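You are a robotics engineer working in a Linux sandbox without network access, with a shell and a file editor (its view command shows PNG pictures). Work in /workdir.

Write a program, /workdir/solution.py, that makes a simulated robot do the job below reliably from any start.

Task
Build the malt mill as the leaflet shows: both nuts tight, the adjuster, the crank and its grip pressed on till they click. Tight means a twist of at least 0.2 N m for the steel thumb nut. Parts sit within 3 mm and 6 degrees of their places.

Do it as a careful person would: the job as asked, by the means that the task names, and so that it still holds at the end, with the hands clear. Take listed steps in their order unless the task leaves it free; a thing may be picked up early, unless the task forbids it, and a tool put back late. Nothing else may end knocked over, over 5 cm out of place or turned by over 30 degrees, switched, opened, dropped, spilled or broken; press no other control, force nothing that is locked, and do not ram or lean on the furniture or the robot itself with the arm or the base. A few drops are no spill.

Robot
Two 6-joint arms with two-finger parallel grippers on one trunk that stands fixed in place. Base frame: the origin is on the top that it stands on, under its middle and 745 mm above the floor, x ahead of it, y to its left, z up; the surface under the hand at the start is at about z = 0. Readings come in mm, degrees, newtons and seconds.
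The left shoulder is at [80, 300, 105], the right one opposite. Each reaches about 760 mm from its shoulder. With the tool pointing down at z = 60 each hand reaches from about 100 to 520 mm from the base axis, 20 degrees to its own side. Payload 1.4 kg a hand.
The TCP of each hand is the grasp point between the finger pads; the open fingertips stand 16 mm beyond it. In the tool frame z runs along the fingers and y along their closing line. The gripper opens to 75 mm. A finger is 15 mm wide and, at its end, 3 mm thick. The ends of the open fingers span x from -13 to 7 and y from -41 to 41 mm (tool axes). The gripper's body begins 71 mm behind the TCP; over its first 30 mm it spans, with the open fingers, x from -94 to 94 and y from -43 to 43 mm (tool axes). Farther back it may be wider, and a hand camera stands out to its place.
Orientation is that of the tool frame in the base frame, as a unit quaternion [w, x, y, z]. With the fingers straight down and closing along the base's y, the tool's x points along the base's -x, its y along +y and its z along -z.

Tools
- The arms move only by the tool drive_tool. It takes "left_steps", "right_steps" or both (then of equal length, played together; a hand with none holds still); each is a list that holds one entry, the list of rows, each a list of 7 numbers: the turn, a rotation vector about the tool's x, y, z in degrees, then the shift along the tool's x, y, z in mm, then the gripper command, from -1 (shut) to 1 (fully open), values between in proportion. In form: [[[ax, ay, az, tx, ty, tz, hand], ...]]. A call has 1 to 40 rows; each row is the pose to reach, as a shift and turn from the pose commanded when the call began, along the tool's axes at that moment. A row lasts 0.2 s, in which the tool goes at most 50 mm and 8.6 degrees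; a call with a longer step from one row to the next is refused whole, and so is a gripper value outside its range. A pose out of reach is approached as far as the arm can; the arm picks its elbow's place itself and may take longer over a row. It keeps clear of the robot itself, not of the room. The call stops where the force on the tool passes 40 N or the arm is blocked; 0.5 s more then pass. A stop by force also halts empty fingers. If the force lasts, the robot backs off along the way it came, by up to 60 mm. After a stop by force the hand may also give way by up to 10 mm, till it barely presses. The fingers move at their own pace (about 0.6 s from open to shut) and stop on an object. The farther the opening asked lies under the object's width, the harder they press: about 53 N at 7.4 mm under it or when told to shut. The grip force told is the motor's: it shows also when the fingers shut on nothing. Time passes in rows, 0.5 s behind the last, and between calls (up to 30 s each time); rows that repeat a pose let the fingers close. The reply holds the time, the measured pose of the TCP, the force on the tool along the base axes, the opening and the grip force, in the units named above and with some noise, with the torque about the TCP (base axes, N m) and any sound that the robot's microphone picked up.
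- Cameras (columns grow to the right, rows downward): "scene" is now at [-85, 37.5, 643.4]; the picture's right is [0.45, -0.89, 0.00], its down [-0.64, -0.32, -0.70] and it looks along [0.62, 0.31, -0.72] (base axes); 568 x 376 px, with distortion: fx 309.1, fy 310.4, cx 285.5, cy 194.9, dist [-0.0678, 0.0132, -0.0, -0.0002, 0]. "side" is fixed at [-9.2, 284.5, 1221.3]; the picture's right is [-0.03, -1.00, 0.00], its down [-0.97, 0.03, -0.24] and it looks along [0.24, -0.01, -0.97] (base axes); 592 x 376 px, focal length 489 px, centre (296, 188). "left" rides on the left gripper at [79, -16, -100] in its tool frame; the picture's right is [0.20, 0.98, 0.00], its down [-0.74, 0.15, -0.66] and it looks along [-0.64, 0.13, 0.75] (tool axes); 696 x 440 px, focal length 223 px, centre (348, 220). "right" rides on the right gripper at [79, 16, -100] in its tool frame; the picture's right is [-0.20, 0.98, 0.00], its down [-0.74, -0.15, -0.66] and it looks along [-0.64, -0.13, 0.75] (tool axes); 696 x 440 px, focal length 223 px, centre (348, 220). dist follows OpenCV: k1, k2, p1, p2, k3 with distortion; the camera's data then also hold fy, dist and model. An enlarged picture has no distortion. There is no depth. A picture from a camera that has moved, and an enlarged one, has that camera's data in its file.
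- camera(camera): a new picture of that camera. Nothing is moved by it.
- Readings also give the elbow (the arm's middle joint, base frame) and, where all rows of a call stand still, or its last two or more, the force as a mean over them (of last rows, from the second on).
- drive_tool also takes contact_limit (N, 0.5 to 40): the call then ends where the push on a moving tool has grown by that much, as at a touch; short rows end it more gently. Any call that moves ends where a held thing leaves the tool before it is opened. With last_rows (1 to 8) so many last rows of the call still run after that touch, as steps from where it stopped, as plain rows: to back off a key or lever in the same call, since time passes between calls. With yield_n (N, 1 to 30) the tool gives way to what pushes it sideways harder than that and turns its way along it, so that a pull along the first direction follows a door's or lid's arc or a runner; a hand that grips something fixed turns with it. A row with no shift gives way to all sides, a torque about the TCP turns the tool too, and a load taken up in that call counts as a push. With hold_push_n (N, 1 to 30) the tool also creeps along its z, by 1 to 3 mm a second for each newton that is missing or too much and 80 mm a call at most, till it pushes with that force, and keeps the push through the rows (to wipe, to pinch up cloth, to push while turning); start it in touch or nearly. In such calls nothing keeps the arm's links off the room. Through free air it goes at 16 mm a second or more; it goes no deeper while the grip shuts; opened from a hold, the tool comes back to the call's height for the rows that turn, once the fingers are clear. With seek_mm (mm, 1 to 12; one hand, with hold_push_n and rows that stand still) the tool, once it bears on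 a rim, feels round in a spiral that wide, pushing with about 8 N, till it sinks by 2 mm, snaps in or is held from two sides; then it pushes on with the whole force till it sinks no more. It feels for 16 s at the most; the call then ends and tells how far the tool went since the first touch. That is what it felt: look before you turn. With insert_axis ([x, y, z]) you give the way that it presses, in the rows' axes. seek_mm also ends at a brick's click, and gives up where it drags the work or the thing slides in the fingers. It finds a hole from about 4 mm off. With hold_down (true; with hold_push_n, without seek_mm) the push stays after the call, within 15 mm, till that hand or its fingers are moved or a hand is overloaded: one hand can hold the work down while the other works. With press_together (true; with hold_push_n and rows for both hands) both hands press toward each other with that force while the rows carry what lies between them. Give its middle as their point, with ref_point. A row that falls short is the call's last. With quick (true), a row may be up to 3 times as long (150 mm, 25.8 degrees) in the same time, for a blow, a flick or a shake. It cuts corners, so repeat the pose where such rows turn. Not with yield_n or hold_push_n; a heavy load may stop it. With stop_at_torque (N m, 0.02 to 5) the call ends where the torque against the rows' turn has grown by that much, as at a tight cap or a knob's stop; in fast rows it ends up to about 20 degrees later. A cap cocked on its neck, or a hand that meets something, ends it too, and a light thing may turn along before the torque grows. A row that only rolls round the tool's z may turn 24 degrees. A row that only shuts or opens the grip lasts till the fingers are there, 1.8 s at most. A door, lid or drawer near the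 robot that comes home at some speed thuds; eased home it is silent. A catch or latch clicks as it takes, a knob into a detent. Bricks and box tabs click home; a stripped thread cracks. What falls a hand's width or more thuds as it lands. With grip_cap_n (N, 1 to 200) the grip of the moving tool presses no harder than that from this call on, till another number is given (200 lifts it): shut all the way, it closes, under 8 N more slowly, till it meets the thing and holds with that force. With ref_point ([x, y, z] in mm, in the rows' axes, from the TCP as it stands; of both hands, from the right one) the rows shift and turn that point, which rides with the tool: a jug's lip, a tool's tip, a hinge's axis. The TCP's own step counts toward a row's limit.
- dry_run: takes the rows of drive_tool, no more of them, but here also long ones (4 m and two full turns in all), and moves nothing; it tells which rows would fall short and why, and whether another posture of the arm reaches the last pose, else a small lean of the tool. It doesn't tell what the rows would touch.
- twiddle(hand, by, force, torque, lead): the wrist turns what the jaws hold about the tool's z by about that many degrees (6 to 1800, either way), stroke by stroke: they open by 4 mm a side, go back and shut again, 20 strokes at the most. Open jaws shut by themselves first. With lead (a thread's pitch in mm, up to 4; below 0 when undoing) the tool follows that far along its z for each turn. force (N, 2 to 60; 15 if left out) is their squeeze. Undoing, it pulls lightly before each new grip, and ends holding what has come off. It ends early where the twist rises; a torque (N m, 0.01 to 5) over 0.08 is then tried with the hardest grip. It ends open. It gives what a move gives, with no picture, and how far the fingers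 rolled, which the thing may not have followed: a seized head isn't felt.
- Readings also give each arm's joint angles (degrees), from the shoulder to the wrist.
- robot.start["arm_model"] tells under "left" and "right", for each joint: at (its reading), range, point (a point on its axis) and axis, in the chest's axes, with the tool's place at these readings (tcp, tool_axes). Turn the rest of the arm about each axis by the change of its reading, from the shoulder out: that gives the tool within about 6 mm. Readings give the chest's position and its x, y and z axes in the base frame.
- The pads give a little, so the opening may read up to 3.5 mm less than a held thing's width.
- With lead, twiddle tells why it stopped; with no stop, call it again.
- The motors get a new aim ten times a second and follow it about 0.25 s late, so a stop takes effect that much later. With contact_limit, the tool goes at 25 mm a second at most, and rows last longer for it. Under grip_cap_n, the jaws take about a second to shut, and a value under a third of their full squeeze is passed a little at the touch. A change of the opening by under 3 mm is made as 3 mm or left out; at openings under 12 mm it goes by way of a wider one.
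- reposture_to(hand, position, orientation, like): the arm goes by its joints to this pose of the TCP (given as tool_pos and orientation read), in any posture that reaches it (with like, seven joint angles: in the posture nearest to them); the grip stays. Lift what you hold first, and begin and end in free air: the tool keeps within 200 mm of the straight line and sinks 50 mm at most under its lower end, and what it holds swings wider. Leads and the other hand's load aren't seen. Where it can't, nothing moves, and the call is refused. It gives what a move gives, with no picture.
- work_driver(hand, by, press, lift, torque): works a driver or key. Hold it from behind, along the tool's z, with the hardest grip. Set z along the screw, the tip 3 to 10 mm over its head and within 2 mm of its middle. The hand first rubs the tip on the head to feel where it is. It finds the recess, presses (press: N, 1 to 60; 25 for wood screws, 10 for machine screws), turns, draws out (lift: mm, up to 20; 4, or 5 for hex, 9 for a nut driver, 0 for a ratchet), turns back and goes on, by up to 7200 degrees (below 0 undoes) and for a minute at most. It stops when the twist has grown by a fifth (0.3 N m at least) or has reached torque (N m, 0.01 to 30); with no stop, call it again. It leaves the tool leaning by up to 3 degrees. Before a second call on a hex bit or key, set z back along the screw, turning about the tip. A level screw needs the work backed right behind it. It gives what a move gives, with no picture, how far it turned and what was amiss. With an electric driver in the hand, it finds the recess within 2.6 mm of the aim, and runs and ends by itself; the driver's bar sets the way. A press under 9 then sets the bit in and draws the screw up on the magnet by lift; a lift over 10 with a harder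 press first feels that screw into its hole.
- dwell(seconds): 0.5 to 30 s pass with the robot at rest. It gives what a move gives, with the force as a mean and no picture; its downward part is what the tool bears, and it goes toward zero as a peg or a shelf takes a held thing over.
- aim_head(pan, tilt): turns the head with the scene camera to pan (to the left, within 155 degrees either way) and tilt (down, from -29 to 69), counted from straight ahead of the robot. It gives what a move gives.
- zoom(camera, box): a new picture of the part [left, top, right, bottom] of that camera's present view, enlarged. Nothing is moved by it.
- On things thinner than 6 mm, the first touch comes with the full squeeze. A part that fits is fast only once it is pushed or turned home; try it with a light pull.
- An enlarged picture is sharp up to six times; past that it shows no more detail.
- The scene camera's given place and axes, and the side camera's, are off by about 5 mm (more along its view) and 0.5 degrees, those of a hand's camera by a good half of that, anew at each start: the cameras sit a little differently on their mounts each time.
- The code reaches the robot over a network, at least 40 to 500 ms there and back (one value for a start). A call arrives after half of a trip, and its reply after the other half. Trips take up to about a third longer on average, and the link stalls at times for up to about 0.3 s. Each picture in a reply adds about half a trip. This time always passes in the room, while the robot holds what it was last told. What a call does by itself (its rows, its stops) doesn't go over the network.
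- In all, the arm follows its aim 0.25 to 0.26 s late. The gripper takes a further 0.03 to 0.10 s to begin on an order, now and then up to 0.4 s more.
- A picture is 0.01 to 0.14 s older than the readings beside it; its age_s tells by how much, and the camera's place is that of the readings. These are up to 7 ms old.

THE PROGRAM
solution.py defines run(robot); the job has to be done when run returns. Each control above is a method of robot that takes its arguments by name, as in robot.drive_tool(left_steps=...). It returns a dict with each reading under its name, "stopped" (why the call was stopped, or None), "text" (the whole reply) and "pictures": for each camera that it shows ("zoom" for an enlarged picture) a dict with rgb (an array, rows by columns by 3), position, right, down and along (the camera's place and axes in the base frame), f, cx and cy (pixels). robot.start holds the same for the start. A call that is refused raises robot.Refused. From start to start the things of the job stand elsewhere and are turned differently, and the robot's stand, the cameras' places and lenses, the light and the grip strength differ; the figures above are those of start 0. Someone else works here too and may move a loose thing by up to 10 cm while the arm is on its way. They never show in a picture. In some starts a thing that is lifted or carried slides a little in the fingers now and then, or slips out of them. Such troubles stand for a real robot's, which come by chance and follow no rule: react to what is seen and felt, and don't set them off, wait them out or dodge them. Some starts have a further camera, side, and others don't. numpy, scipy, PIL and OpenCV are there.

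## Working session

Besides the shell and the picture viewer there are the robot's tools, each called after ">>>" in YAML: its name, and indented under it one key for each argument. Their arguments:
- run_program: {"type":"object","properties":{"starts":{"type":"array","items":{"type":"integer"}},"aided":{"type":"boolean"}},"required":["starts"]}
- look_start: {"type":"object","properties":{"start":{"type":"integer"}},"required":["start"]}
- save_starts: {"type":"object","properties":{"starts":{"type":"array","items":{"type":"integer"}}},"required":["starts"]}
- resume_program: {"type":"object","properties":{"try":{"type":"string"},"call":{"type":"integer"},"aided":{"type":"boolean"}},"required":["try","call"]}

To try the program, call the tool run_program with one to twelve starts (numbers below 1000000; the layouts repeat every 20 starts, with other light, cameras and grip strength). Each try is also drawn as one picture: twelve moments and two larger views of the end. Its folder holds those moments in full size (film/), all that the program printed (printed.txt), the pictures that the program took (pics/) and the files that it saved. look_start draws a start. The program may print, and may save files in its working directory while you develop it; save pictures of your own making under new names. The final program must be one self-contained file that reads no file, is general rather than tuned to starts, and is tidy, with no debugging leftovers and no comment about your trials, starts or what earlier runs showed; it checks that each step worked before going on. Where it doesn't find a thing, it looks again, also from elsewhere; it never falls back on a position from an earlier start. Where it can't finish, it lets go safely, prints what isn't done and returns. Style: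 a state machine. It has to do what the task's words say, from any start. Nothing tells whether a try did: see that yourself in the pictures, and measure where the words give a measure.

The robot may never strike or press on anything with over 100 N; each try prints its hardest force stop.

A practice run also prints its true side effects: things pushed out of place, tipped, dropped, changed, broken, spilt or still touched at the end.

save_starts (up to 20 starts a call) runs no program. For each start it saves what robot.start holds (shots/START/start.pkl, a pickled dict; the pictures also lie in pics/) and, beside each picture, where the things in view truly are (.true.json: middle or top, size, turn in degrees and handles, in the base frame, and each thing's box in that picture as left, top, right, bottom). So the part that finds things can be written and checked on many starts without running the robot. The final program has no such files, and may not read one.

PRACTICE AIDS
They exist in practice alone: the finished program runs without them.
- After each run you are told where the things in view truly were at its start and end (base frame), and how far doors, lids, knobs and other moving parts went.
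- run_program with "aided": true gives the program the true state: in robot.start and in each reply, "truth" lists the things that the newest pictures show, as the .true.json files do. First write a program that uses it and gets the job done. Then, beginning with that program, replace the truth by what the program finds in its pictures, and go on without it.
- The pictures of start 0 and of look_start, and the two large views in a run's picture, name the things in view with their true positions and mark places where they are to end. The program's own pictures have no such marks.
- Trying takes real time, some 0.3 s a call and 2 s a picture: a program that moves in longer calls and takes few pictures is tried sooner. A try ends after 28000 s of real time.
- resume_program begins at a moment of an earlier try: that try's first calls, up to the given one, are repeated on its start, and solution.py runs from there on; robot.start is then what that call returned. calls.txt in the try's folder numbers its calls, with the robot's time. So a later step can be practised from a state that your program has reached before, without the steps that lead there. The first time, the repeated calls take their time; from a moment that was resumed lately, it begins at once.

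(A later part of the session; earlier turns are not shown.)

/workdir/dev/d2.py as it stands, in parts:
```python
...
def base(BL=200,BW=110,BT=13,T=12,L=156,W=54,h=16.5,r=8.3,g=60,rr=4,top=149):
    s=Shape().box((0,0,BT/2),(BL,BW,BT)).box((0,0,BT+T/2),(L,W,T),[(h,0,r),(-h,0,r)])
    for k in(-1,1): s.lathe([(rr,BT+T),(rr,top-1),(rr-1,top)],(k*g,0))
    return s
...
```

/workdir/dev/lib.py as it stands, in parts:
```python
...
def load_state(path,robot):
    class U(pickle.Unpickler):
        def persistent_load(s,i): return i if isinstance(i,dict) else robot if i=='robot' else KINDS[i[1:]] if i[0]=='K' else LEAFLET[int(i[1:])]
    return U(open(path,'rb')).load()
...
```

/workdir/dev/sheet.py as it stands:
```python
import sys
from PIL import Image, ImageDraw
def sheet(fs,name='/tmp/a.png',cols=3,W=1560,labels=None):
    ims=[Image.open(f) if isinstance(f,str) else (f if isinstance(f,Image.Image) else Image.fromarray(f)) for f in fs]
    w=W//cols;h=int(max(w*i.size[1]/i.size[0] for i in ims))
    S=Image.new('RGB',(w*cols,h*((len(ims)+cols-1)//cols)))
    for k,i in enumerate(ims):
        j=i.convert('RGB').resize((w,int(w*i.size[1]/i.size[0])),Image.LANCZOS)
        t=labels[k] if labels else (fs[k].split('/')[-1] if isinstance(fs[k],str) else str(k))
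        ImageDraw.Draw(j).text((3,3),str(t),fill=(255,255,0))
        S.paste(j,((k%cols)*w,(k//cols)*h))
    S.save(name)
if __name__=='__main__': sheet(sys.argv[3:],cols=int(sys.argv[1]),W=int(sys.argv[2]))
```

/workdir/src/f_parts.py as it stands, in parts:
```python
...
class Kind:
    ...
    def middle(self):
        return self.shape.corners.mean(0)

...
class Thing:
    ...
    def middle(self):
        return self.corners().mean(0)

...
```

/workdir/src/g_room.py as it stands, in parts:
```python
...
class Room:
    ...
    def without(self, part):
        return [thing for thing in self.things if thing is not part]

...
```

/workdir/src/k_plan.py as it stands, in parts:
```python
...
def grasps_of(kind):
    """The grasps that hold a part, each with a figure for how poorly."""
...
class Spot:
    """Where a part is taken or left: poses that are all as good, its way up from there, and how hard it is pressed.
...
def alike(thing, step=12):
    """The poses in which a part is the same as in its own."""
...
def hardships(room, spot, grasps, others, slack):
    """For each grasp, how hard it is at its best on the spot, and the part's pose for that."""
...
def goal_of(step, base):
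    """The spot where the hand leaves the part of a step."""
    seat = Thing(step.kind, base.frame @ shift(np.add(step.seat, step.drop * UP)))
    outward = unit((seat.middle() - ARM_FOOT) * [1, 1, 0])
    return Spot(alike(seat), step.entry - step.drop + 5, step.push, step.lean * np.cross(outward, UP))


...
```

```bash
cd /workdir/runs; awk '/^DONE 12/,/^DONE 15/' 026_start109/log.txt | grep -E "^(PLAN|press|ROBOT|gauge|sway|DONE|replanned)" | cut -c1-120
```

```text
DONE 12 nut -0.21 2587.00 @1202
PLAN 13 adjuster 15.95 23 33 tilt31/36 z31 tilt29/54 z172 True @1207
press 4.57 [-1.8 -1.7 0.7] [0.7 0.9 4.1] 0 @1233
press 9.14 [-2. -1.6 0.8] [1. 1.8 6.9] 0 @1234
ROBOT drive_tool heard: snap @1235
press 13.71 [-1. -1.1 0.4] [ 1.3 2.1 12.6] 0 @1235
press 18.29 [-1.1 -0.8 0.9] [ 1.9 2.1 17. ] 0 @1236
press 22.86 [-1. -0.1 -0.4] [ 1.6 1.7 20.1] 0 @1237
press 27.43 [-1.4 0.4 -0.9] [ 3.  1.7 26. ] 0 @1238
press 32.00 [-1.1 0.9 -0.6] [ 0.7 1.8 29.8] 0 @1239
gauge adjuster 0.53 [ 0.5 -0.9 0. -0.8 0.5 2.3] [3.2 0. ] #296 @1246
gauge adjuster 0.55 [ 1.1 -1.1 -0.  0.7 0.7 0.8] [2.8 0. ] #299 @1249
press 4.57 [-0.6 0.7 -0.2] [0.4 0.8 3.8] 0 @1255
press 9.14 [-1.  0.5 -0.1] [ 0.7 -0.5 10.7] 0 @1256
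press 13.71 [-1.6 0.1 -0.2] [ 0.7 0.3 14.1] 0 @1257
press 18.29 [-2.8 -0.3 0.7] [ 1.6 0.2 18.4] 0 @1258
press 22.86 [-3.9 0.5 -3. ] [ 0. -0.1 21.3] 0 @1259
press 27.43 [-4.1 -0.6 -3.5] [ 0.5 -0.4 26.3] 0 @1260
press 32.00 [-4.  0.1 -3.6] [ 0.5 -0.3 30.9] 0 @1261
gauge adjuster 0.55 [-0.1 -1.2 -0.  0.1 0.3 1.2] [2.4 0. ] #302 @1266
press 4.57 [-1.3 -0.7 -0.4] [-0.8 -0.4 4.6] 0 @1271
press 9.14 [-1.2 -0.3 -0.6] [ 2.1 -0.5 10.4] 0 @1272
press 13.71 [-1.3 -0.5 -0.6] [ 1.4 0.5 14.4] 0 @1273
press 18.29 [-2.5 -0.7 0.1] [ 0.6 -0.2 18.6] 0 @1274
press 22.86 [-3.6 -0.4 -3.5] [ 0.4 0.1 21.8] 0 @1275
press 27.43 [-3.8 -1. -3.7] [ 0.8 0.1 26.3] 0 @1276
press 32.00 [-4.2 -1. -3.8] [ 1.8 -0.8 28.6] 0 @1277
gauge adjuster 0.55 [ 1. -1.1 -0.  0.3 0.3 1.1] [3.1 0. ] #305 @1282
DONE 13 adjuster 1.09 2745.50 @1282
PLAN 14 crank 43.76 8 18 tilt1/-140 z35 tilt0/-60 z37 False @1287
PLAN 14 crank 28.83 6.80 16.80 tilt-50/-150 z31 tilt42/-42 z53 False @1312
replanned [ 1.7 0.3 0.4 -4.7 -0.1 5.6] 0.75 @1326
PLAN 14 crank 14.38 6.80 16.80 tilt-23/-24 z40 tilt-19/-179 z209 True @1338
press 3.00 [-1.1 -0.2 -0.5] [ 0.3 -1.2 0.7] 0 @1364
gauge crank 0.48 [-1.4 0.6 3.2 0.1 -0.4 2. ] [0.7 0.6] #333 @1371
press 4.57 [-2.7 -1. -0.3] [-0.8 -0.9 5.6] 0 @1377
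press 9.14 [-2.5 -1.6 -0.2] [-0.5 0.3 8.9] 0 @1378
press 13.71 [-4.7 -1.8 -2.1] [-0.6 0.2 12.2] 0 @1379
ROBOT drive_tool heard: snap @1380
press 18.29 [-4.2 -3.1 -3.2] [ 1.3 0.3 18.5] 0 @1380
press 22.86 [-5. -3.2 -4.8] [ 1.3 -0.6 21.2] 0 @1381
press 27.43 [-4.9 -3.4 -5.3] [ 0.2 0.1 26.1] 0 @1382
gauge crank 0.55 [ 0.3 -0.5 2.  0.5 0.8 0.6] [0.5 0.5] #336 @1387
press 4.57 [-1.2 -0.6 -0.1] [-0.7 -0.1 4.7] 0 @1393
press 9.14 [-1.2 -1.2 0.3] [-0.3 0.1 10. ] 0 @1394
press 13.71 [-3.3 -0.8 -1.3] [ 0.2 -1. 14.3] 0 @1395
press 18.29 [-3.8 -0.5 -2.6] [ 1.3 -0.8 18.3] 0 @1396
press 22.86 [-4.1 -1.3 -3.6] [-1.1 0.2 22.8] 0 @1397
gauge crank 0.53 [ 0.4 -0.5 2.1 0.5 0.7 0.5] [0.4 0.6] #339 @1402
DONE 14 crank 0.78 3021.80 @1402
PLAN 15 grip 14.11 23 33 tilt-41/165 z28 tilt49/-17 z219 True @1407
replanned [ 0.5 -11.6  1.1  3.6 -0.5  5.8] 4.65 @1420
replanned [0.3 4.8 0.5 0.2 0.1 4.1] 5.98 @1423
sway 0.63 [-1.6 -0.4 -0. ] #352 @1428
press 4.57 [-4.8 2.7 -5.2] [0.4 0.9 3.2] 0 @1437
press 9.14 [-5.  3.4 -6.2] [0.6 1.7 6.8] 0 @1438
gauge grip 0.51 [-1. -0.9 3. -5.7 -0.1 -0.9] [1.7 0. ] #355 @1445
press 4.57 [-10.6 -2.4 -20.6] [-0.4 -0.7 0.3] 0 @1451
gauge grip 0.40 [-0.2 0.1 -2.  3.2 -0.  1.1] [1.3 0. ] #358 @1456
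press 4.57 [-2.4 0.3 0. ] [-0.6 -1.8 4.4] 0 @1462
press 9.14 [-2.1 -0.1 0.5] [-0.8 0.8 9.3] 0 @1463
ROBOT drive_tool heard: snap @1464
press 13.71 [-4.6 -1.5 -2.7] [-0.4 0.2 12.9] 0 @1464
press 18.29 [-60.5 -27.8 -86.5] [ 0.6 0.3 -0.3] 0 @1465
gauge grip 0.44 [-1.2 0.6 -3.  6.7 0.2 0.9] [2.4 0. ] #361 @1470
DONE 15 grip 0.94 3158.30 @1470
```

```bash
cd /workdir/runs; for s in 103 109 113; do echo "== $s"; awk '/^strokes/{printf "\nN: "} /^stroke /{printf "%s ",$4} /^tight/{if(!t)printf "| T "; t=1; printf "%d:%s ",$2,substr($3,2); next} {t=0}' 026_start$s/log.txt | sed 's/0\././g' | cut -c1-520; echo; done; for s in 103 113; do echo == $s; awk '/^DONE 12/,/^DONE 15/' 026_start$s/log.txt | awk '/^press/{p=p" "$2} /^ROBOT/{print "snap after",p; p=""} /^(gauge|DONE)/{p=""}' | awk '{print $1,$2,$NF}'; awk '/^DONE 14/,/^DONE 15/' 026_start$s/log.txt | grep -E "^(PLAN|press|ROBOT|gauge|sway|TROUBLE|replanned)" | cut -c1-100; done
```

```text
== 103

N: .03 .03 .03 -.01 .02 -.01 .04 .00 .05 .00 -.01 .02 .03 .02 .02 .03 .07 .07 | T -3:.00 -5:.05 -8:.06 -10:.15 -12:.20 -13:.19 -15:.22 -16:.21 -18:.24 -19:.24 -20:.29 -21:.29 -22:.27 -23:.31 -24:.37 -25:.28 -26:.30 -27:.36 -27:.28 -28:.36 -29:.38 -30:.26 -31:.32 -32:.32 -32:.30 -33:.37 -34:.24 -35:.28 -36:.26 -37:.19 -39:.21 -40:.14 -42:.13 -44:.19 -46:.16 -48:.13 -49:.18 -51:.05 -53:.23 -55:.14 -57:.28 -58:.29 -59:.34 -59:.33 -60:.36 -61:.35 -61:.35 -62:.31 -63:.35 -64:.30 -65:.32 -65:.31 -66:.30 -67:.32 -68:.30 -
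N: .01 .01 .01 .01 -.01 .01 .02 .03 .02 -.01 .02 .00 .03 -.02 -.02 .04 .06 .10 | T -32:.25 -33:.09 -36:.11 -38:.08 -40:.04 -42:.02 -45:.10 -47:.13 -49:.14 -51:.12 -53:.12 -55:.18 -57:.19 -58:.25 -59:.27 -60:.24 -62:.28 -63:.24 -64:.24 -65:.27 -66:.31 -67:.30 -68:.26 -69:.28 -70:.32 -71:.20 -72:.29 -73:.21 -75:.19 -76:.22 -78:.15 -80:.17 -81:.12 -83:.09 -85:.01 -88:.04 -91:.07 -93:.06 -95:.19 -97:.26 -98:.29 -99:.33 -100:.27 -101:.25 -102:.31 -103:.30 -104:.27 -105:.23 -106:.17 -108:.25 -109:.20 -110:.14 -112:.15 -1

== 109

N: .03 .00 -.01 .02 .00 -.01 .03 .01 .04 .02 .04 .04 .04 .01 .07 .03 .02 .08 | T -2:.15 -4:.14 -6:.21 -7:.21 -9:.21 -10:.27 -11:.30 -12:.24 -13:.29 -14:.26 -15:.32 -16:.32 -17:.32 -18:.41 -18:.33 -19:.38 -20:.37 -20:.33 -21:.41 -22:.43 -23:.33 -23:.38 -24:.35 -25:.38 -25:.40 -26:.40 -27:.34 -27:.38 -28:.30 -29:.33 -30:.32 -31:.32 -31:.29 -32:.26 -33:.25 -35:.25 -36:.21 -37:.21 -39:.12 -41:.17 -42:.08 -45:.12 -47:.16 -48:.20 -50:.22 -51:.32 -52:.36 -53:.36 -53:.41 -54:.39 -55:.38 -56:.33 -56:.46 
N: -.01 -.01 .03 .07 .03 .02 .03 .01 .05 .02 .04 -.05 .05 .06 .02 .00 .02 .03 | T -27:.07 -30:.12 -32:.11 -34:.17 -35:.19 -37:.26 -38:.27 -39:.26 -40:.27 -41:.28 -42:.26 -44:.33 -44:.28 -45:.29 -46:.36 -47:.36 -48:.35 -48:.36 -49:.34 -50:.37 -50:.36 -51:.38 -52:.35 -53:.38 -53:.32 -54:.33 -55:.42 -55:.31 -56:.32 -57:.34 -58:.31 -59:.33 -59:.31 -60:.34 -61:.34 -62:.28 -63:.30 -63:.26 -65:.26 -66:.28 -67:.20 -68:.23 -70:.11 -72:.13 -74:.09 -76:.12 -78:.15 -79:.14 -81:.25 -83:.34 -83:.36 -84:.32 -85:.43 -85:.40 -86:.4

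== 113

N: .06 .04 .01 .04 .01 .02 -.02 .03 .02 .02 .01 .03 .04 .06 .04 | T -352:.12 -354:.16 -356:.23 -357:.23 -359:.22 -360:.22 -361:.23 -363:.20 -364:.22 -366:.18 -367:.21 -369:.09 -371:.15 -373:.16 -374:.22 -376:.24 -377:.27 -378:.30 -379:.32 -380:.33 -381:.33 -381:.31 -382:.31 -383:.37 -384:.40 -384:.39 -385:.40 -386:.39 -386:.43 -387:.42 -388:.40 -389:.44 -389:.45 
N: -.01 .01 .02 .03 .00 .01 .02 .04 -.03 .01 -.01 .05 .03 .02 .10 | T -17:.10 -19:.15 -21:.13 -23:.10 -25:.05 -28:.15 -29:.19 -31:.22 -32:.17 -34:.22 -35:.25 -37:.25 -38:.29 -39:.28 -40:.31 -41:.20 -42:.40 -43:.35 -43:.37 -44:.39 -45:.38 -46:.35 -46:.36 -47:.43 -48:.39 -48:.42 -49:.49 

== 103
snap after 13.71
snap after 13.71
snap after 13.71
PLAN 15 grip 15.07 23 33 tilt-41/138 z26 tilt50/-18 z212 True @1473
sway 0.65 [ 9.2 -0.7 -0. ] #347 @1492
press 4.57 [-1.4 0. -3.9] [0. 1. 2.7] 0 @1501
press 9.14 [-2.1 2.4 -5.1] [0.3 2.6 7.5] 0 @1502
press 13.71 [-2.1 2.2 -4.5] [-0.5 1.5 11.7] 0 @1503
ROBOT drive_tool heard: snap @1504
press 18.29 [-2.3 1.6 -4.5] [ 0.2 2.3 15.9] 0 @1504
press 22.86 [-2.3 1.6 -7.5] [ 0.6 1.4 19.3] 0 @1505
press 27.43 [-2.8 1.5 -7.5] [ 1.  2.8 26.8] 0 @1506
press 32.00 [ -4.1  1.9 -10.6] [-0.5 2.3 30.4] 0 @1507
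gauge grip 0.48 [-1.7 -0.5 -0. -0.5 0.6 -2. ] [0.7 0. ] #350 @1514
press 4.57 [-0.6 -0.6 0.1] [0.2 0. 4.6] 0 @1520
press 9.14 [-0.2 0. -0.4] [ 0.8 -0.4 9. ] 0 @1521
press 13.71 [-0.8 0.4 -1.4] [-1.2 0. 13.3] 0 @1522
gauge grip 0.34 [ 1.5 -1.6 2. -1.9 2.  0.9] [0.7 0. ] #353 @1527
press 4.57 [-0.8 0.2 0.2] [ 0.7 -0.3 4.9] 0 @1533
press 9.14 [-0.7 0.6 -0.7] [-0.1 0.1 10.2] 0 @1534
press 13.71 [-0.5 -0. -1.5] [-0.5 0.8 14.3] 0 @1535
press 18.29 [-34.9 -14.9 -68.8] [-0.6 0.2 -2.8] 0 @1536
gauge grip 0.43 [ 0.4 -1.4 -0.  1.1 1.3 0.1] [0.7 0. ] #356 @1541
== 113
snap after 9.14
snap after 4.57
snap after 18.29
PLAN 15 grip 14.27 23 33 tilt-34/75 z27 tilt59/-18 z218 True @1413
sway 0.62 [-5.9 1.4 -0. ] #374 @1431
press 4.57 [-1.5 2.1 -5. ] [-0.3 0.5 3.5] 0 @1439
press 9.14 [-2.1 3. -6.5] [0.7 2.1 7.1] 0 @1440
press 13.71 [-2.9 3.4 -7.2] [-0.3 1.1 10.7] 0 @1441
press 18.29 [-2.9 4.1 -7.8] [ 0.2 2.3 17.6] 0 @1442
ROBOT drive_tool heard: snap @1443
press 22.86 [ -3.  5.1 -10.2] [ 0.1 3.9 18.7] 0 @1443
press 27.43 [ -3.8  5.1 -12.6] [ 0.1 3.5 24. ] 0 @1444
gauge grip 0.49 [-1. -0.5 1. -2.6 0.4 -1.1] [1.4 0. ] #377 @1451
press 4.57 [-0.4 1.  0.2] [-0.2 -0.7 5.9] 0 @1457
press 9.14 [-2.1 0.7 0. ] [ 0.2 -0.7 10. ] 0 @1458
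press 13.71 [-2.6 0.5 -3.4] [ 0.1 0.4 13.3] 0 @1459
gauge grip 0.37 [-0.3 -0.2 2. -3.7 1.1 2. ] [1.6 0. ] #380 @1464
gauge grip 0.30 [-0.9 -0.2 2. -3.7 1. -0.2] [1.6 0. ] #383 @1467
gauge grip 0.29 [-0.6 0.2 2. -4.1 1.6 -0. ] [1.3 0. ] #386 @1470
PLAN 15 grip 20.02 23 33 tilt-33/-173 z53 tilt69/-18 z218 True @1496
TROUBLE 15 GRASP Trouble('the fingers do not hold the part')  @1505
TROUBLE 15 INSPECT Trouble('the grip is gone from its place')  @1516
TROUBLE 15 SURVEY Trouble('a grip is not to be found')  @1600
TROUBLE 15 INSPECT Trouble('the grip is gone from its place')  @1653
gauge grip 0.42 [ 0.7 -0.5  9. -15.2  0.5  0.3] [1.2 0. ] #424 @1662
press 4.57 [ -9.8 -4.8 -22.2] [0.7 0.6 0.8] 0 @1668
gauge grip 0.43 [ 2. -0.2 3. -5.8 1.6 0.9] [1.1 0. ] #427 @1673
```

```bash
cd /workdir/runs; grep -E "^(found|missing|study|TROUBLE|DONE|search)" 026_start100/log.txt | sed "s/'//g; s/\.0,/,/g; s/\.0\]/]/g; s/np.float[0-9]*//g" | cut -c1-600 | head -48
```

```text
found [(ring, (1.15), [220, 590, 17]), (bush, (1.05), [233, 426, 22]), (bush, (1.04), [167, 254, 9]), (tube, (1.02), [481, 149, 59]), (ring, (1.0), [402, 577, 18]), (nut, (0.97), [427, 2, 21]), (nut, (0.94), [325, 140, 21]), (adjuster, (0.94), [290, 95, 20]), (tube, (0.93), [482, 78, 58]), (bush, (0.93), [287, 721, 7]), (bush, (0.91), [352, 724, 9]), (crank, (0.91), [396, 151, 24]), (end plate, (0.69), [471, 320, 29]), (long roller, (0.61), [516, 682, 27]), (short roller, (0.52), [447, 706, 66])] @63
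study end plate end plate 1.21 [-0.3 -0.6 -0.1 0.5 -0.1 -2.1] #1 #2 @68
study long roller long roller 0.74 [ 0.8 -1.3 -0.3 0.8 1.5 -2.3] #3 #4 @73
study short roller long roller 0.80 [-0.5 0.7 -6.1 -0.6 0.1 -0.8] #5 #6 @78
found [(grip, (0.62), [221, 150, 26]), (short roller, (0.45), [565, 181, 12])] @78
study grip grip 0.73 [ 4.3 3.8 0.1 0.5 -0.1 -4.6] #7 #8 @83
study short roller long roller 0.24 [ 6.9 0.3 4.8 15.1 2. -1.8] #9 #10 @88
found [(short roller, (0.35), [565, -57, 17])] @88
study short roller short roller -0.06 [ 3.1 0.1 5.5 6.4 -5.7 -4.8] #11 #12 @93
missing [short roller] @93
TROUBLE 0 SURVEY Trouble(a short roller is not to be found)  @93
search [6.5 6.5 6.5 6.5] #13 @97
study bush bush 1.03 [-0.2 -0.9 -3.  0.5 -0.3 0.1] #15 #16 @104
DONE 0 bush 0.93 287.50 @136
study bush bush 0.97 [ 0.1 -0.3 -0.  0.1 0.7 -1.3] #29 #30 @141
DONE 1 bush 1.28 345.60 @172
study long roller long roller 0.72 [ -8.2 -16.8 -0.1  0.  0.3  0.7] #43 #44 @177
study long roller long roller 0.84 [-0.3 -0.2 0.2 -0.9 -1.6 -0.3] #50 #51 @200
DONE 2 long roller -0.21 456.80 @233
found [(tube, (1.15), [481, 151, 56]), (ring, (1.13), [220, 590, 17]), (crank, (1.07), [397, 152, 33]), (end plate, (1.01), [470, 320, 28]), (ring, (1.0), [403, 577, 16]), (nut, (0.96), [427, 2, 20]), (grip, (0.9), [168, 251, 32]), (adjuster, (0.89), [291, 95, 18]), (nut, (0.87), [326, 141, 21]), (bush, (0.85), [288, 721, 8]), (tube, (0.76), [481, 79, 60]), (short roller, (0.76), [440, 782, 15]), (bush, (0.7), [539, -115, 11])] @270
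study bush bush 0.20 [-3.8 -5.7 -4. 12.2 4.8 -1.6] #64 #65 @275
found [(bush, (0.65), [539, 357, 9])] @275
study bush bush 0.36 [-1.7 8.8 -1.  5. 19.6 2.2] #66 #67 @280
found [(bush, (0.64), [44, -37, 8])] @280
study bush bush -1.16 [-21. -16.4 149. -10.6  3.3 -1.8] #68 #69 @285
missing [bush] @285
study short roller long roller 0.84 [ 2.2 -20.  -0.  1.1  1.  -1.4] #70 #71 @291
TROUBLE 3 INSPECT Trouble(the short roller is gone from its place)  @291
search [5.2 5.2 5.2 5.2] #72 @295
found [(short roller, (0.67), [441, 784, 12]), (bush, (0.57), [538, 654, 16])] @308
study short roller long roller 0.78 [ 1.1 -13.9  0.2 -0.2 -0.5  2.4] #74 #75 @313
study bush bush 0.42 [-25.5  7.3 -24.5  0.3  6.3 -3.1] #76 #77 @318
found [(short roller, (0.31), [444, 767, 23])] @318
study short roller short roller 0.94 [ -9.8 -12.  -2.6 -5.1 16.1  5.4] #78 #79 @323
missing [] @323
study short roller long roller 0.69 [-0.5 2.  0.5 0.4 0.6 -1.3] #80 #81 @328
TROUBLE 3 INSPECT Trouble(the short roller is gone from its place)  @328
search [5.6 5.6 5.6 5.6] #82 @332
found [(short roller, (0.7), [440, 784, 14])] @345
study short roller long roller 0.72 [-0.9 3.9 0.1 0.9 -0.1 1.4] #84 #85 @350
found [] @350
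found [] @350
missing [short roller] @350
found [(ring, (1.15), [403, 576, 15]), (end plate, (1.1), [470, 319, 28]), (nut, (1.08), [427, 2, 21]), (tube, (1.01), [481, 149, 58]), (crank, (0.97), [396, 151, 22]), (nut, (0.89), [326, 141, 21]), (adjuster, (0.84), [290, 95, 19]), (bush, (0.82), [167, 255, 6]), (tube, (0.81), [480, 79, 57]), (bush, (0.77), [288, 721, 7]), (short roller, (0.72), [441, 784, 13]), (grip, (0.36), [405, 831, 5])] @387
study short roller long roller 0.52 [ -11.9  -0.1 -179.5  -9.3 106.5  2.6] #86 #87 @392
study grip grip 0.24 [ 9.8 -3.7 -2.4 0.6 -3.9 6.5] #88 #89 @397
found [(ring, (1.14), [567, 489, 10]), (grip, (0.66), [221, 150, 23])] @397
study grip grip 0.78 [-10.  -2.1 -2.2 -1.  1.4  3.5] #90 #91 @402
```

```bash
cd /workdir/runs/026_start100/ov; python /workdir/dev/sheet.py 4 350 005.jpg 006.jpg 070.jpg 071.jpg 074.jpg 075.jpg 003.jpg 004.jpg 078.jpg 079.jpg 007.jpg 008.jpg
```

```text
(no output)
```

View /tmp/a.png

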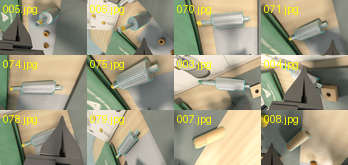

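```bash
cd /workdir/runs/026_start100/ov; python /workdir/dev/sheet.py 3 1500 005.jpg 006.jpg 070.jpg 071.jpg 074.jpg 075.jpg 003.jpg 004.jpg 078.jpg
```

```text
(no output)
```

View /tmp/a.png

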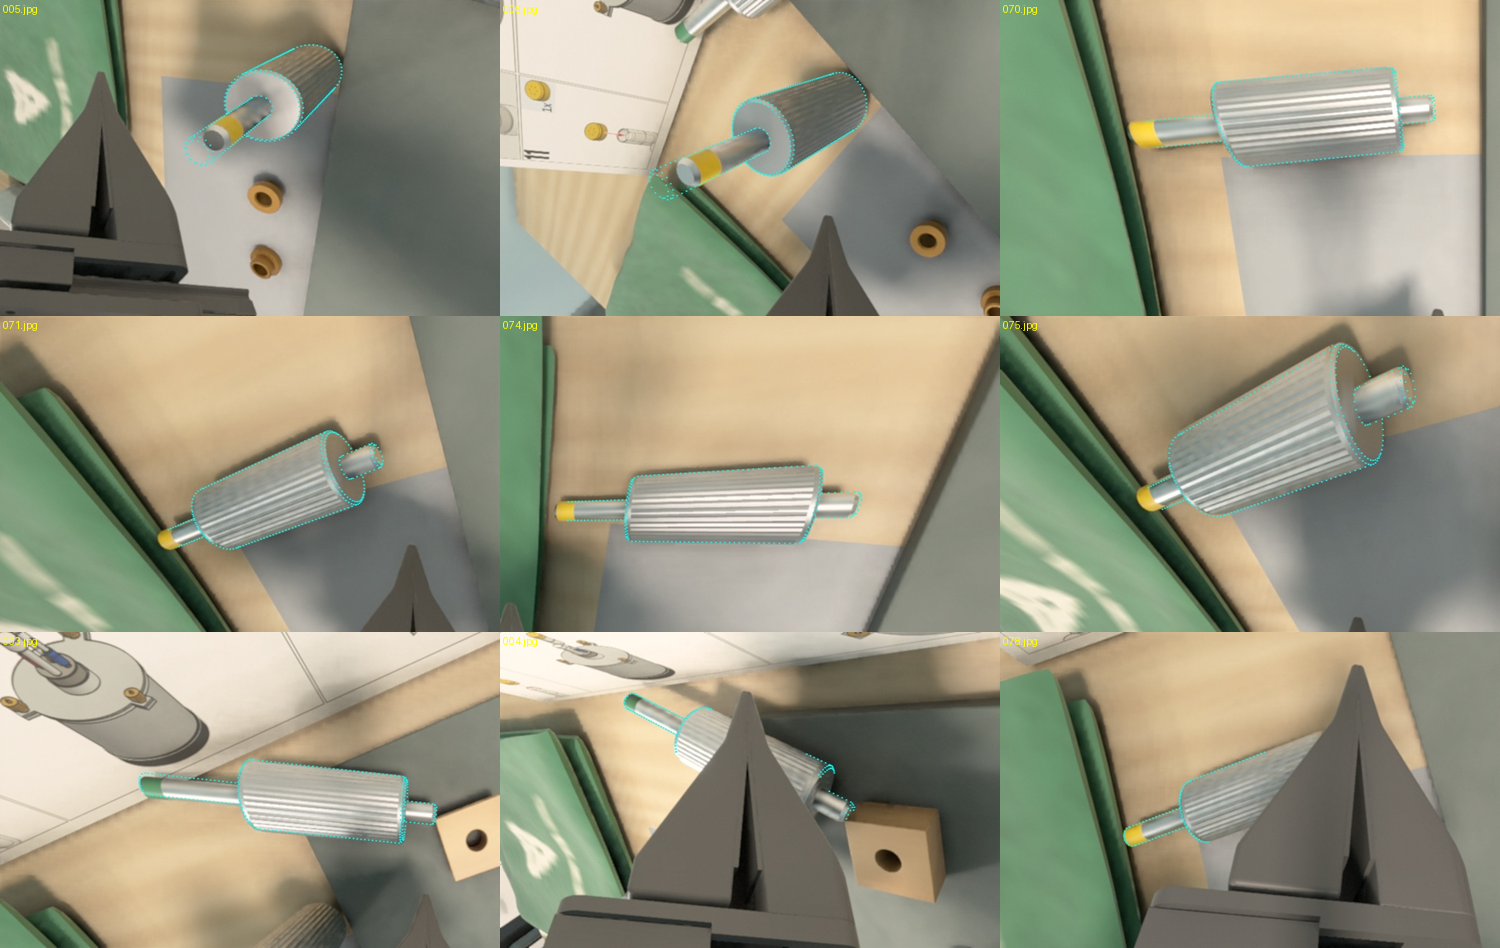

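```bash
cd /workdir/runs; grep -E "^(found|missing|study|TROUBLE|PLAN)" 026_start100/log.txt | sed "s/'//g; s/\.0,/,/g; s/\.0\]/]/g; s/np.float[0-9]*//g" | awk '/PLAN 7/{f=1} f' | cut -c1-150 | head -6; echo; grep -E "^(found|missing|study|TROUBLE|PLAN|sight|miss|STATE GRASP)" 026_start103/log.txt | sed "s/'//g; s/\.0,/,/g; s/\.0\]/]/g; s/np.float[0-9]*//g" | awk '/PLAN 6/{f=1} /PLAN 8/{f=0} f' | cut -c1-150; grep -B1 "TROUBLE 8 GRASP" 026_start100/log.txt | head -2; grep -B8 "TROUBLE 3" 026_start103/log.txt | cut -c1-150
```

```text
PLAN 7 tube 10.51 20 30 tilt-49/-161 z61 tilt-50/-150 z90 True @829
study end plate end plate 1.07 [-0.4 0.7 -0.1 1.  0.3 1.6] #214 #215 @873
TROUBLE 8 GRASP Trouble(no way to grasp the end plate)  @873
study crank crank 0.85 [ 1.  3. -0.2 0.7 -0.3 8.6] #218 #219 @884
PLAN 8 crank 15.82 21.20 31.20 tilt4/-148 z37 tilt0/-60 z36 False @884
TROUBLE 8 GRASP Trouble(the fingers do not get around the crank)  @893

PLAN 6 tube 10.58 20 30 tilt-50/174 z79 tilt-50/162 z108 True @359
sight tube 0.74 0.77 [ 0.1 0.1 0.  0.5 0.5 -0.7] #114 @361
sight tube 0.81 0.82 [ 0.2 0.  0.  1.  1.1 -1.1] #115 @364
sight tube 0.83 0.84 [ 0.1 0.  0.  0.6 1.2 -0.7] #116 @366
miss [ 0.4 0.5 -0.1] [-0.7 -0.4 0.5] 30.20 @366
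study tube tube 0.45 [-2.  0. -0.7 5.6 -6.7 1.4] #126 #127 @402
STATE GRASP t=840 cpu=1 @402
TROUBLE 7 GRASP Trouble(no way to grasp the tube)  @402
study tube tube 0.30 [ -4.2  8.  -1.7 -1.3 -16.6  3.6] #130 #131 @413
TROUBLE 7 INSPECT Trouble(the tube is gone from its place)  @413
found [(tube, (0.44), [505, 276, 21])] @430
study tube tube 0.15 [11.7 1.9 0.9 21.2 8.5 4.2] #134 #135 @435
found [(tube, (0.42), [505, 260, 21])] @435
study tube tube 0.17 [ -2.2 13.  17.9 14.3 -14.3 -6.2] #136 #137 @440
found [(tube, (0.43), [382, 270, 22])] @440
study tube tube 0.25 [-2.7 -4.1 -1.2 -7.3 -9.8 7. ] #138 #139 @445
missing [tube] @445
found [(bush, (1.05), [388, 683, 21]), (nut, (1.02), [286, 180, 20]), (nut, (1.01), [288, 103, 20]), (bush, (0.99), [328, 479, 21]), (adjuster, (0.93)
study grip grip 0.47 [ 46.9  76.4 -155.9 -51.1  29.5  3.2] #140 #141 @487
missing [] @487
study tube tube 0.15 [ -0.1  8.  -0.1 -18.1 -13.9 -7.9] #142 #143 @492
TROUBLE 7 INSPECT Trouble(the tube is gone from its place)  @492
found [(tube, (1.12), [463, 78, 56])] @509
missing [] @509
study tube tube 1.02 [ 0.2 0.3 -0.  0.4 -0.5 3.3] #146 #147 @514
STATE GRASP t=1106 cpu=0 @514
PLAN 7 tube 13.36 20 30 tilt-49/-131 z44 tilt-50/-137 z73 True @514
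sight tube 0.86 0.86 [-0.1 -0.2 0.  0.3 -0.1 0.1] #148 @516
sight tube 0.84 0.86 [-0.1 -0.2 0.  0.3 0.2 0.2] #149 @520
sight tube 0.76 0.68 [-0.1 -0.1 0.  0.6 0.8 -0.1] #150 @523
miss [-0.2 1.2 -0.9] [ 0.4 -0.5 0.7] 30.10 @523
study end plate end plate 1.20 [ 0.3 -0.3 0.3 -0.  0.2 1.7] #164 #165 @569
STATE GRASP t=1216 cpu=1 @569
STATE GRASP t=1795 cpu=1 @873
TROUBLE 8 GRASP Trouble('no way to grasp the end plate')  @873
STATE INSPECT t=393 cpu=1 @189
study short roller short roller 0.87 [ 9.8 1.3 0.2 -1. -0.1 1.2] #54 #55 @194
STATE GRASP t=402 cpu=1 @194
PLAN 3 short roller 46.55 32 42 tilt-29/-168 z36 tilt-30/-29 z37 False @194
sight short roller 0.46 0.45 [ 0. -0.3 -0.4 0.8 0.1 1.1] #56 @196
sight short roller 0.44 0.43 [ 0.1 -0.3 -0.4 0.7 -0.1 1. ] #57 @199
sight short roller 0.44 0.44 [ 0. -0.2 -0.4 0.6 -0.1 1.3] #58 @203
miss [-0.5 0.6 3.4] [ 0.4 -0.6 -3.1] 41.90 @203
TROUBLE 3 GRASP Trouble('the fingers do not get around the short roller')  @203
```

```bash
cd /workdir/runs/026_start103/ov; python /workdir/dev/sheet.py 4 1400 126.jpg 127.jpg 130.jpg 131.jpg 142.jpg 143.jpg 140.jpg 141.jpg; cd ..;  grep -E "^(found)" log.txt | sed "s/'//g; s/\.0,/,/g; s/\.0\]/]/g; s/np.float[0-9]*//g" | grep -o "(tube[^]]*]\|(grip[^]]*]" | tr '\n' ' '; cd /workdir/dev; cat > q1.py <<'EOF'
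from lib import *
import lib,h
class R: calls=0
b=load_state('/workdir/runs/026_start100/states/873.pkl',R());room=b.room
print(b.state,[(t.kind.name,t.middle().round().tolist()) for t in b.loose])
part=[t for t in b.loose if t.kind is PLATE][0];goal=goal_of(LEAFLET[8],b.mill.base);G=grasps_of(PLATE);others=room.without(part)
print(part.frame.round(2),room.calibration.errors[0],b.mill.base.frame[:3,3])
for slack in(5,2.5):
    a=hardships(room,Spot(alike(part),25),G,others,slack)[0];c=hardships(room,goal,G,others,slack)[0];print(np.isfinite(a).sum(),np.isfinite(c).sum(),np.isfinite(a+c).sum(),len(G))
print(np.isfinite(hardships(room,goal,G,[],5)[0]).sum())
for lean in (9,12,15,18):
    LEAFLET[8].lean=lean;print(lean,np.isfinite(hardships(room,goal_of(LEAFLET[8],b.mill.base),G,others,5)[0]+a).sum())
EOF
python q1.py
```

```text
(tube, (1.01), [465, 148, 59] (tube, (0.9), [547, 309, 10] (grip, (0.84), [438, -39, 23] (tube, (0.44), [505, 276, 21] (tube, (0.42), [505, 260, 21] (tube, (0.43), [382, 270, 22] (tube, (0.86), [544, -39, 11] (grip, (0.69), [437, -38, 24] (tube, (1.12), [463, 78, 56] State.RECOVER [('nut', [427.0, 2.0, 20.0]), ('bush', [167.0, 255.0, 8.0]), ('nut', [325.0, 140.0, 21.0]), ('bush', [288.0, 721.0, 8.0]), ('end plate', [471.0, 320.0, 28.0]), ('adjuster', [291.0, 95.0, 22.0]), ('crank', [396.0, 151.0, 19.0]), ('grip', [221.0, 150.0, 23.0])]
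[[ -0.    -1.    -0.01 471.51]
 [  1.    -0.     0.01 319.92]
 [ -0.01  -0.01   1.    23.38]
 [  0.     0.     0.     1.  ]] [ 0.    0.41 -0.97 -2.15  0.28  1.91] [325.69 319.31  41.6 ]
456 6 0 1912
454 6 0 1912
6
9 0
12 0
15 0
18 0
```

View /tmp/a.png

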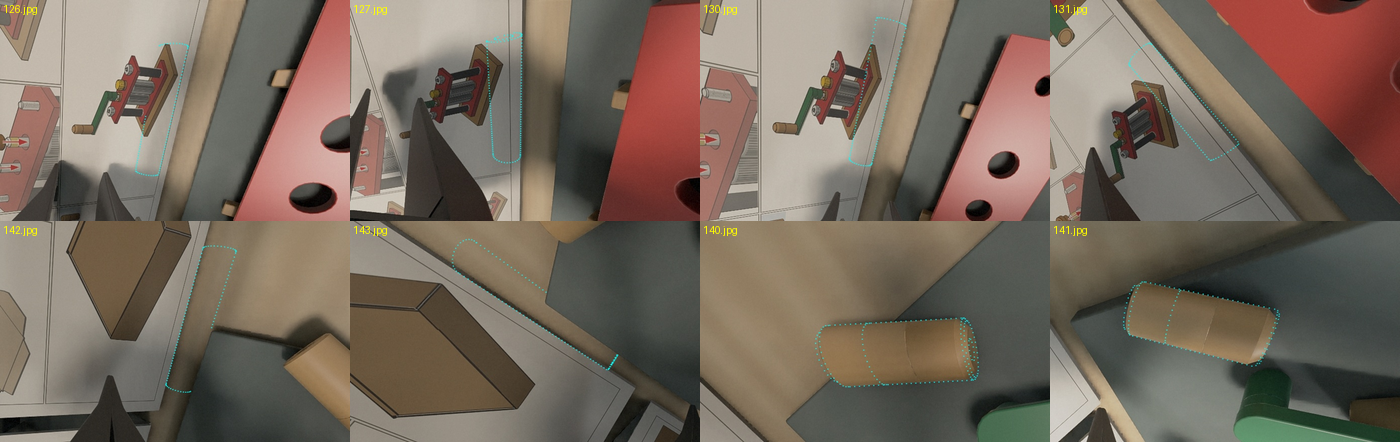

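```bash
cd /workdir/runs; awk '/^DONE 4/,/TROUBLE/' 026_start109/log.txt | grep -E "^(PLAN|study|held|sway|offset|replanned|shut|miss)" | cut -c1-110; awk '/^DONE 4/,/TROUBLE/' 026_start109/log.txt | grep -E "^go" | head -22| cut -c1-100;  echo; awk '/PLAN 0/,/TROUBLE 0 INS/' 026_start113/log.txt | grep -E "^(PLAN|study|held|sway|offset|replanned|shut|miss)" | cut -c1-110| head -16; awk '/PLAN 0/,/TROUBLE 0 INS/' 026_start113/log.txt | grep -E "^go" | head -14| cut -c1-100
```

```text
study ring ring 0.92 [ 2.3 2.3 -1.  0.6 0.8 -1. ] #86 #87 @296
PLAN 5 ring 18.77 23 33 tilt-14/-86 z24 tilt-60/-149 z140 True @296
miss [ 0.1 1.9 -0.1] [-0.1 -0.7 -0.9] 32.60 @306
shut 20.30 53.10 [ 0.  0.4 -1.7] @307
held 0.42 0.42 [-0.4 -1.5 0.9 3.4 -0.1 -5. ] 20.30 #91 @310
replanned [ 0. -2.  0.9 2.1 -0.2 -4.7] 5.51 @310
held 0.41 0.39 [ 0.6 0.4 -0.9 -0. -0.1 -0. ] 20.30 #92 @312
held 0.49 0.52 [-0.3 1.6 0.4 0.9 -0.6 -0.8] 20.30 #93 #94 @315
offset 0.37 [ 0. -0.  0.3 -1.  0.3 0.7] #95 #96 @315
sway 0.53 [ 0.5 0.2 -0. ] #97 @315
held 0.51 0.52 [-0.1 -0.4 0.1 0.6 -0.2 -0.9] 20.20 #98 #99 @328
offset 0.39 [ 0.  0.  0.5 -0.7 1.  0.3] #100 #101 @328
sway 0.53 [ 0.6 0.2 -0. ] #102 @328
held 0.49 0.51 [ 0.1 -0.2 -0.2 0.6 -0.4 -1. ] 20.20 #103 #104 @371
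offset 0.36 [ 0. -0.1 0.5 -0.4 0.3 0.3] #105 #106 @371
sway 0.54 [ 0.6 0.1 -0. ] #107 @371
go 44 (0, 0, 0) [0. 0. 0.] [-0.8 0.1 0.7] 0.40 0 @316
go 44 (0, 0, 0) [-0.5 0.  0. ] [-0.5 -0.1 0.3] 0.20 0 @317
go 39.00 (0, 0, 0) [-0.9 -0.  0. ] [1.5 0.3 2.3] 1.90 0 @318
go 34.00 (0, 0, 0) [-0.9 -0.  0. ] [ 4.7 -0.1 7.3] 2.00 0 @319
go 45.00 (0, 0, 0) [-0.9 -0.  0. ] [ 1.  1. -1.3] -0.50 0 @320
go 44 (0, 0, 0) [-0.9 -0.  0. ] [1.9 0.8 0.2] 0.60 0 @321
go 44 (0, 0, 0) [0.4 0.6 0. ] [-0.6 -0. -0.2] 0.20 0 @322
go 39.00 (0, 0, 0) [0. 0.6 0. ] [ 0.9 -0.5 2.2] 1.50 0 @323
go 34.00 (0, 0, 0) [0. 0.6 0. ] [ 3.7 -1.3 7.3] 2.70 0 @324
go 19.00 (0, 0, 0) [0. 0.6 0. ] [11.9 -1.1 22.3] 4.80 0 @325
go 45.00 (0, 0, 0) [0. 0.6 0. ] [ 0.5 1.1 -0.8] -1.10 0 @326
go 44 (0, 0, 0) [0. 0.6 0. ] [-0. -1.  0.6] 0.60 0 @329
go 44 (0, 0, 0) [ 0. -0.1 0. ] [ 0.1 -0.  1.7] 1.20 0 @330
go 39.00 (0, 0, 0) [ 0.1 -0.2 0. ] [ 1.5 -0.7 2.6] 0.70 0 @331
go 34.00 (0, 0, 0) [ 0.1 -0.2 0. ] [ 3.7 -0.2 7.6] 2.50 0 @332
go 19.00 (0, 0, 0) [ 0.1 -0.2 0. ] [12.2 -1.3 22.7] 4.80 0 @333
go 45.00 (0, 0, 0) [ 0.1 -0.2 0. ] [-0.2 0.4 0.6] -0.70 0 @334
go 44 [1.3 0. 0. ] [ 0.1 -0.2 0. ] [-0.5 -0.4 2.1] 0.90 0 @335
go 39.00 [1.3 0. 0. ] [-0.3 -0.5 0. ] [ 1.6 -0.3 2.7] 1.50 0 @336
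go 34.00 [1.3 0. 0. ] [-0.3 -0.5 0. ] [ 4.1 -0.3 7.6] 2.10 0 @337
go 45.00 [1.3 0. 0. ] [-0.3 -0.5 0. ] [ 0.3 0.5 -0.4] -0.30 0 @338
go 44 [-1.3 0.  0. ] [-0.3 -0.5 0. ] [0.5 1.5 1.8] 0.80 0 @339

PLAN 0 bush 18.51 22 32 tilt-30/-105 z36 tilt-29/-78 z60 True @90
miss [-0.3 0.2 0.3] [ 0.1 -0.3 -0.6] 32.00 @98
shut 19.90 54.20 [ 0.4 -0.2 -1.1] @99
held 0.58 0.58 [ 0.2 -0.1 -0.1 -0.3 -0.1 -0.8] 19.90 #14 @102
held 0.56 0.55 [ 0. -0.2 -0. -0. -0. -0.1] 19.90 #15 @104
held 0.47 0.47 [-0.  0.5 0.  0.  0.  0.1] 19.90 #16 #17 @107
offset 0.63 [ 0.1 -0.1 -0. -0.6 -0.5 0.5] #18 #19 @107
held 0.51 0.51 [ 0.  0.4 -0. -0. -0. -0.1] 19.90 #20 #21 @117
offset 0.65 [ 0.1 -0.  0.2 -1.  0.5 0.7] #22 #23 @117
held 0.53 0.54 [ 0.1 -0.4 -0.1 -0.6 0.  0.7] 19.50 #24 #25 @157
offset 0.65 [ 0.1 -0.1 0.1 -1.  0.1 0.7] #26 #27 @157
PLAN 0 bush 16.24 22 32 tilt-1/131 z37 tilt0/137 z61 True @236
miss [-0.6 -0.8 -0.3] [ 0.3 0.7 -0. ] 31.60 @243
shut 19.90 54.00 [ 0.1 0.4 -0.2] @244
held 0.63 0.63 [ 1.1 1.2 -0.  0.4 -0.2 -0.6] 19.90 #36 @247
held 0.63 0.63 [ 0.3 0.2 -0.  0.1 -0.1 -0.1] 19.90 #37 @249
go 12 (0, 0, 0) [0. 0. 0.] [-0.1 0.2 -0. ] 0.00 0 @108
go 7.00 (0, 0, 0) [-0.1 0.1 0. ] [ 0.6 -0.4 1.6] -0.10 0 @109
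go 2.00 (0, 0, 0) [-0.1 0.1 0. ] [ 1. -0.  4.9] 3.80 0 @110
go 10.89 (0, 0, 0) [-0.1 0.1 0. ] [-0.4 -0.5 -1.8] -0.50 0 @111
go 9.89 (0, 0, 0) [-0.1 0.1 0. ] [-0. -0.2 0.3] 0.00 0 @112
go 4.89 (0, 0, 0) [-0.1 -0.  0. ] [-0.  0.  2.2] 3.00 0 @113
go -0.11 (0, 0, 0) [-0.1 -0.  0. ] [ 1.1 -0.5 6.3] 5.40 0 @114
go 10.15 (0, 0, 0) [-0.1 -0.  0. ] [-0.4 0.5 -1.6] -1.20 0 @115
go 9.15 (0, 0, 0) [-0.1 -0.  0. ] [0.2 0.1 1.5] -0.80 0 @118
go 4.15 (0, 0, 0) [0. 0.1 0. ] [ 0.2 -0.8 2.2] 0.80 0 @119
go -0.85 (0, 0, 0) [0. 0.1 0. ] [ 0.9 -0.7 6.9] 5.00 0 @120
go 10.01 (0, 0, 0) [0. 0.1 0. ] [-0.2 -1. -1. ] 0.60 0 @121
go 9.01 [1.3 0. 0. ] [0. 0.1 0. ] [ 0.4 -0.7 1.7] 0.40 0 @122
go 9.01 [1.3 0. 0. ] [ 0.4 -0.4 0. ] [ 0.1 -0.2 1.6] 0.10 0 @123
```

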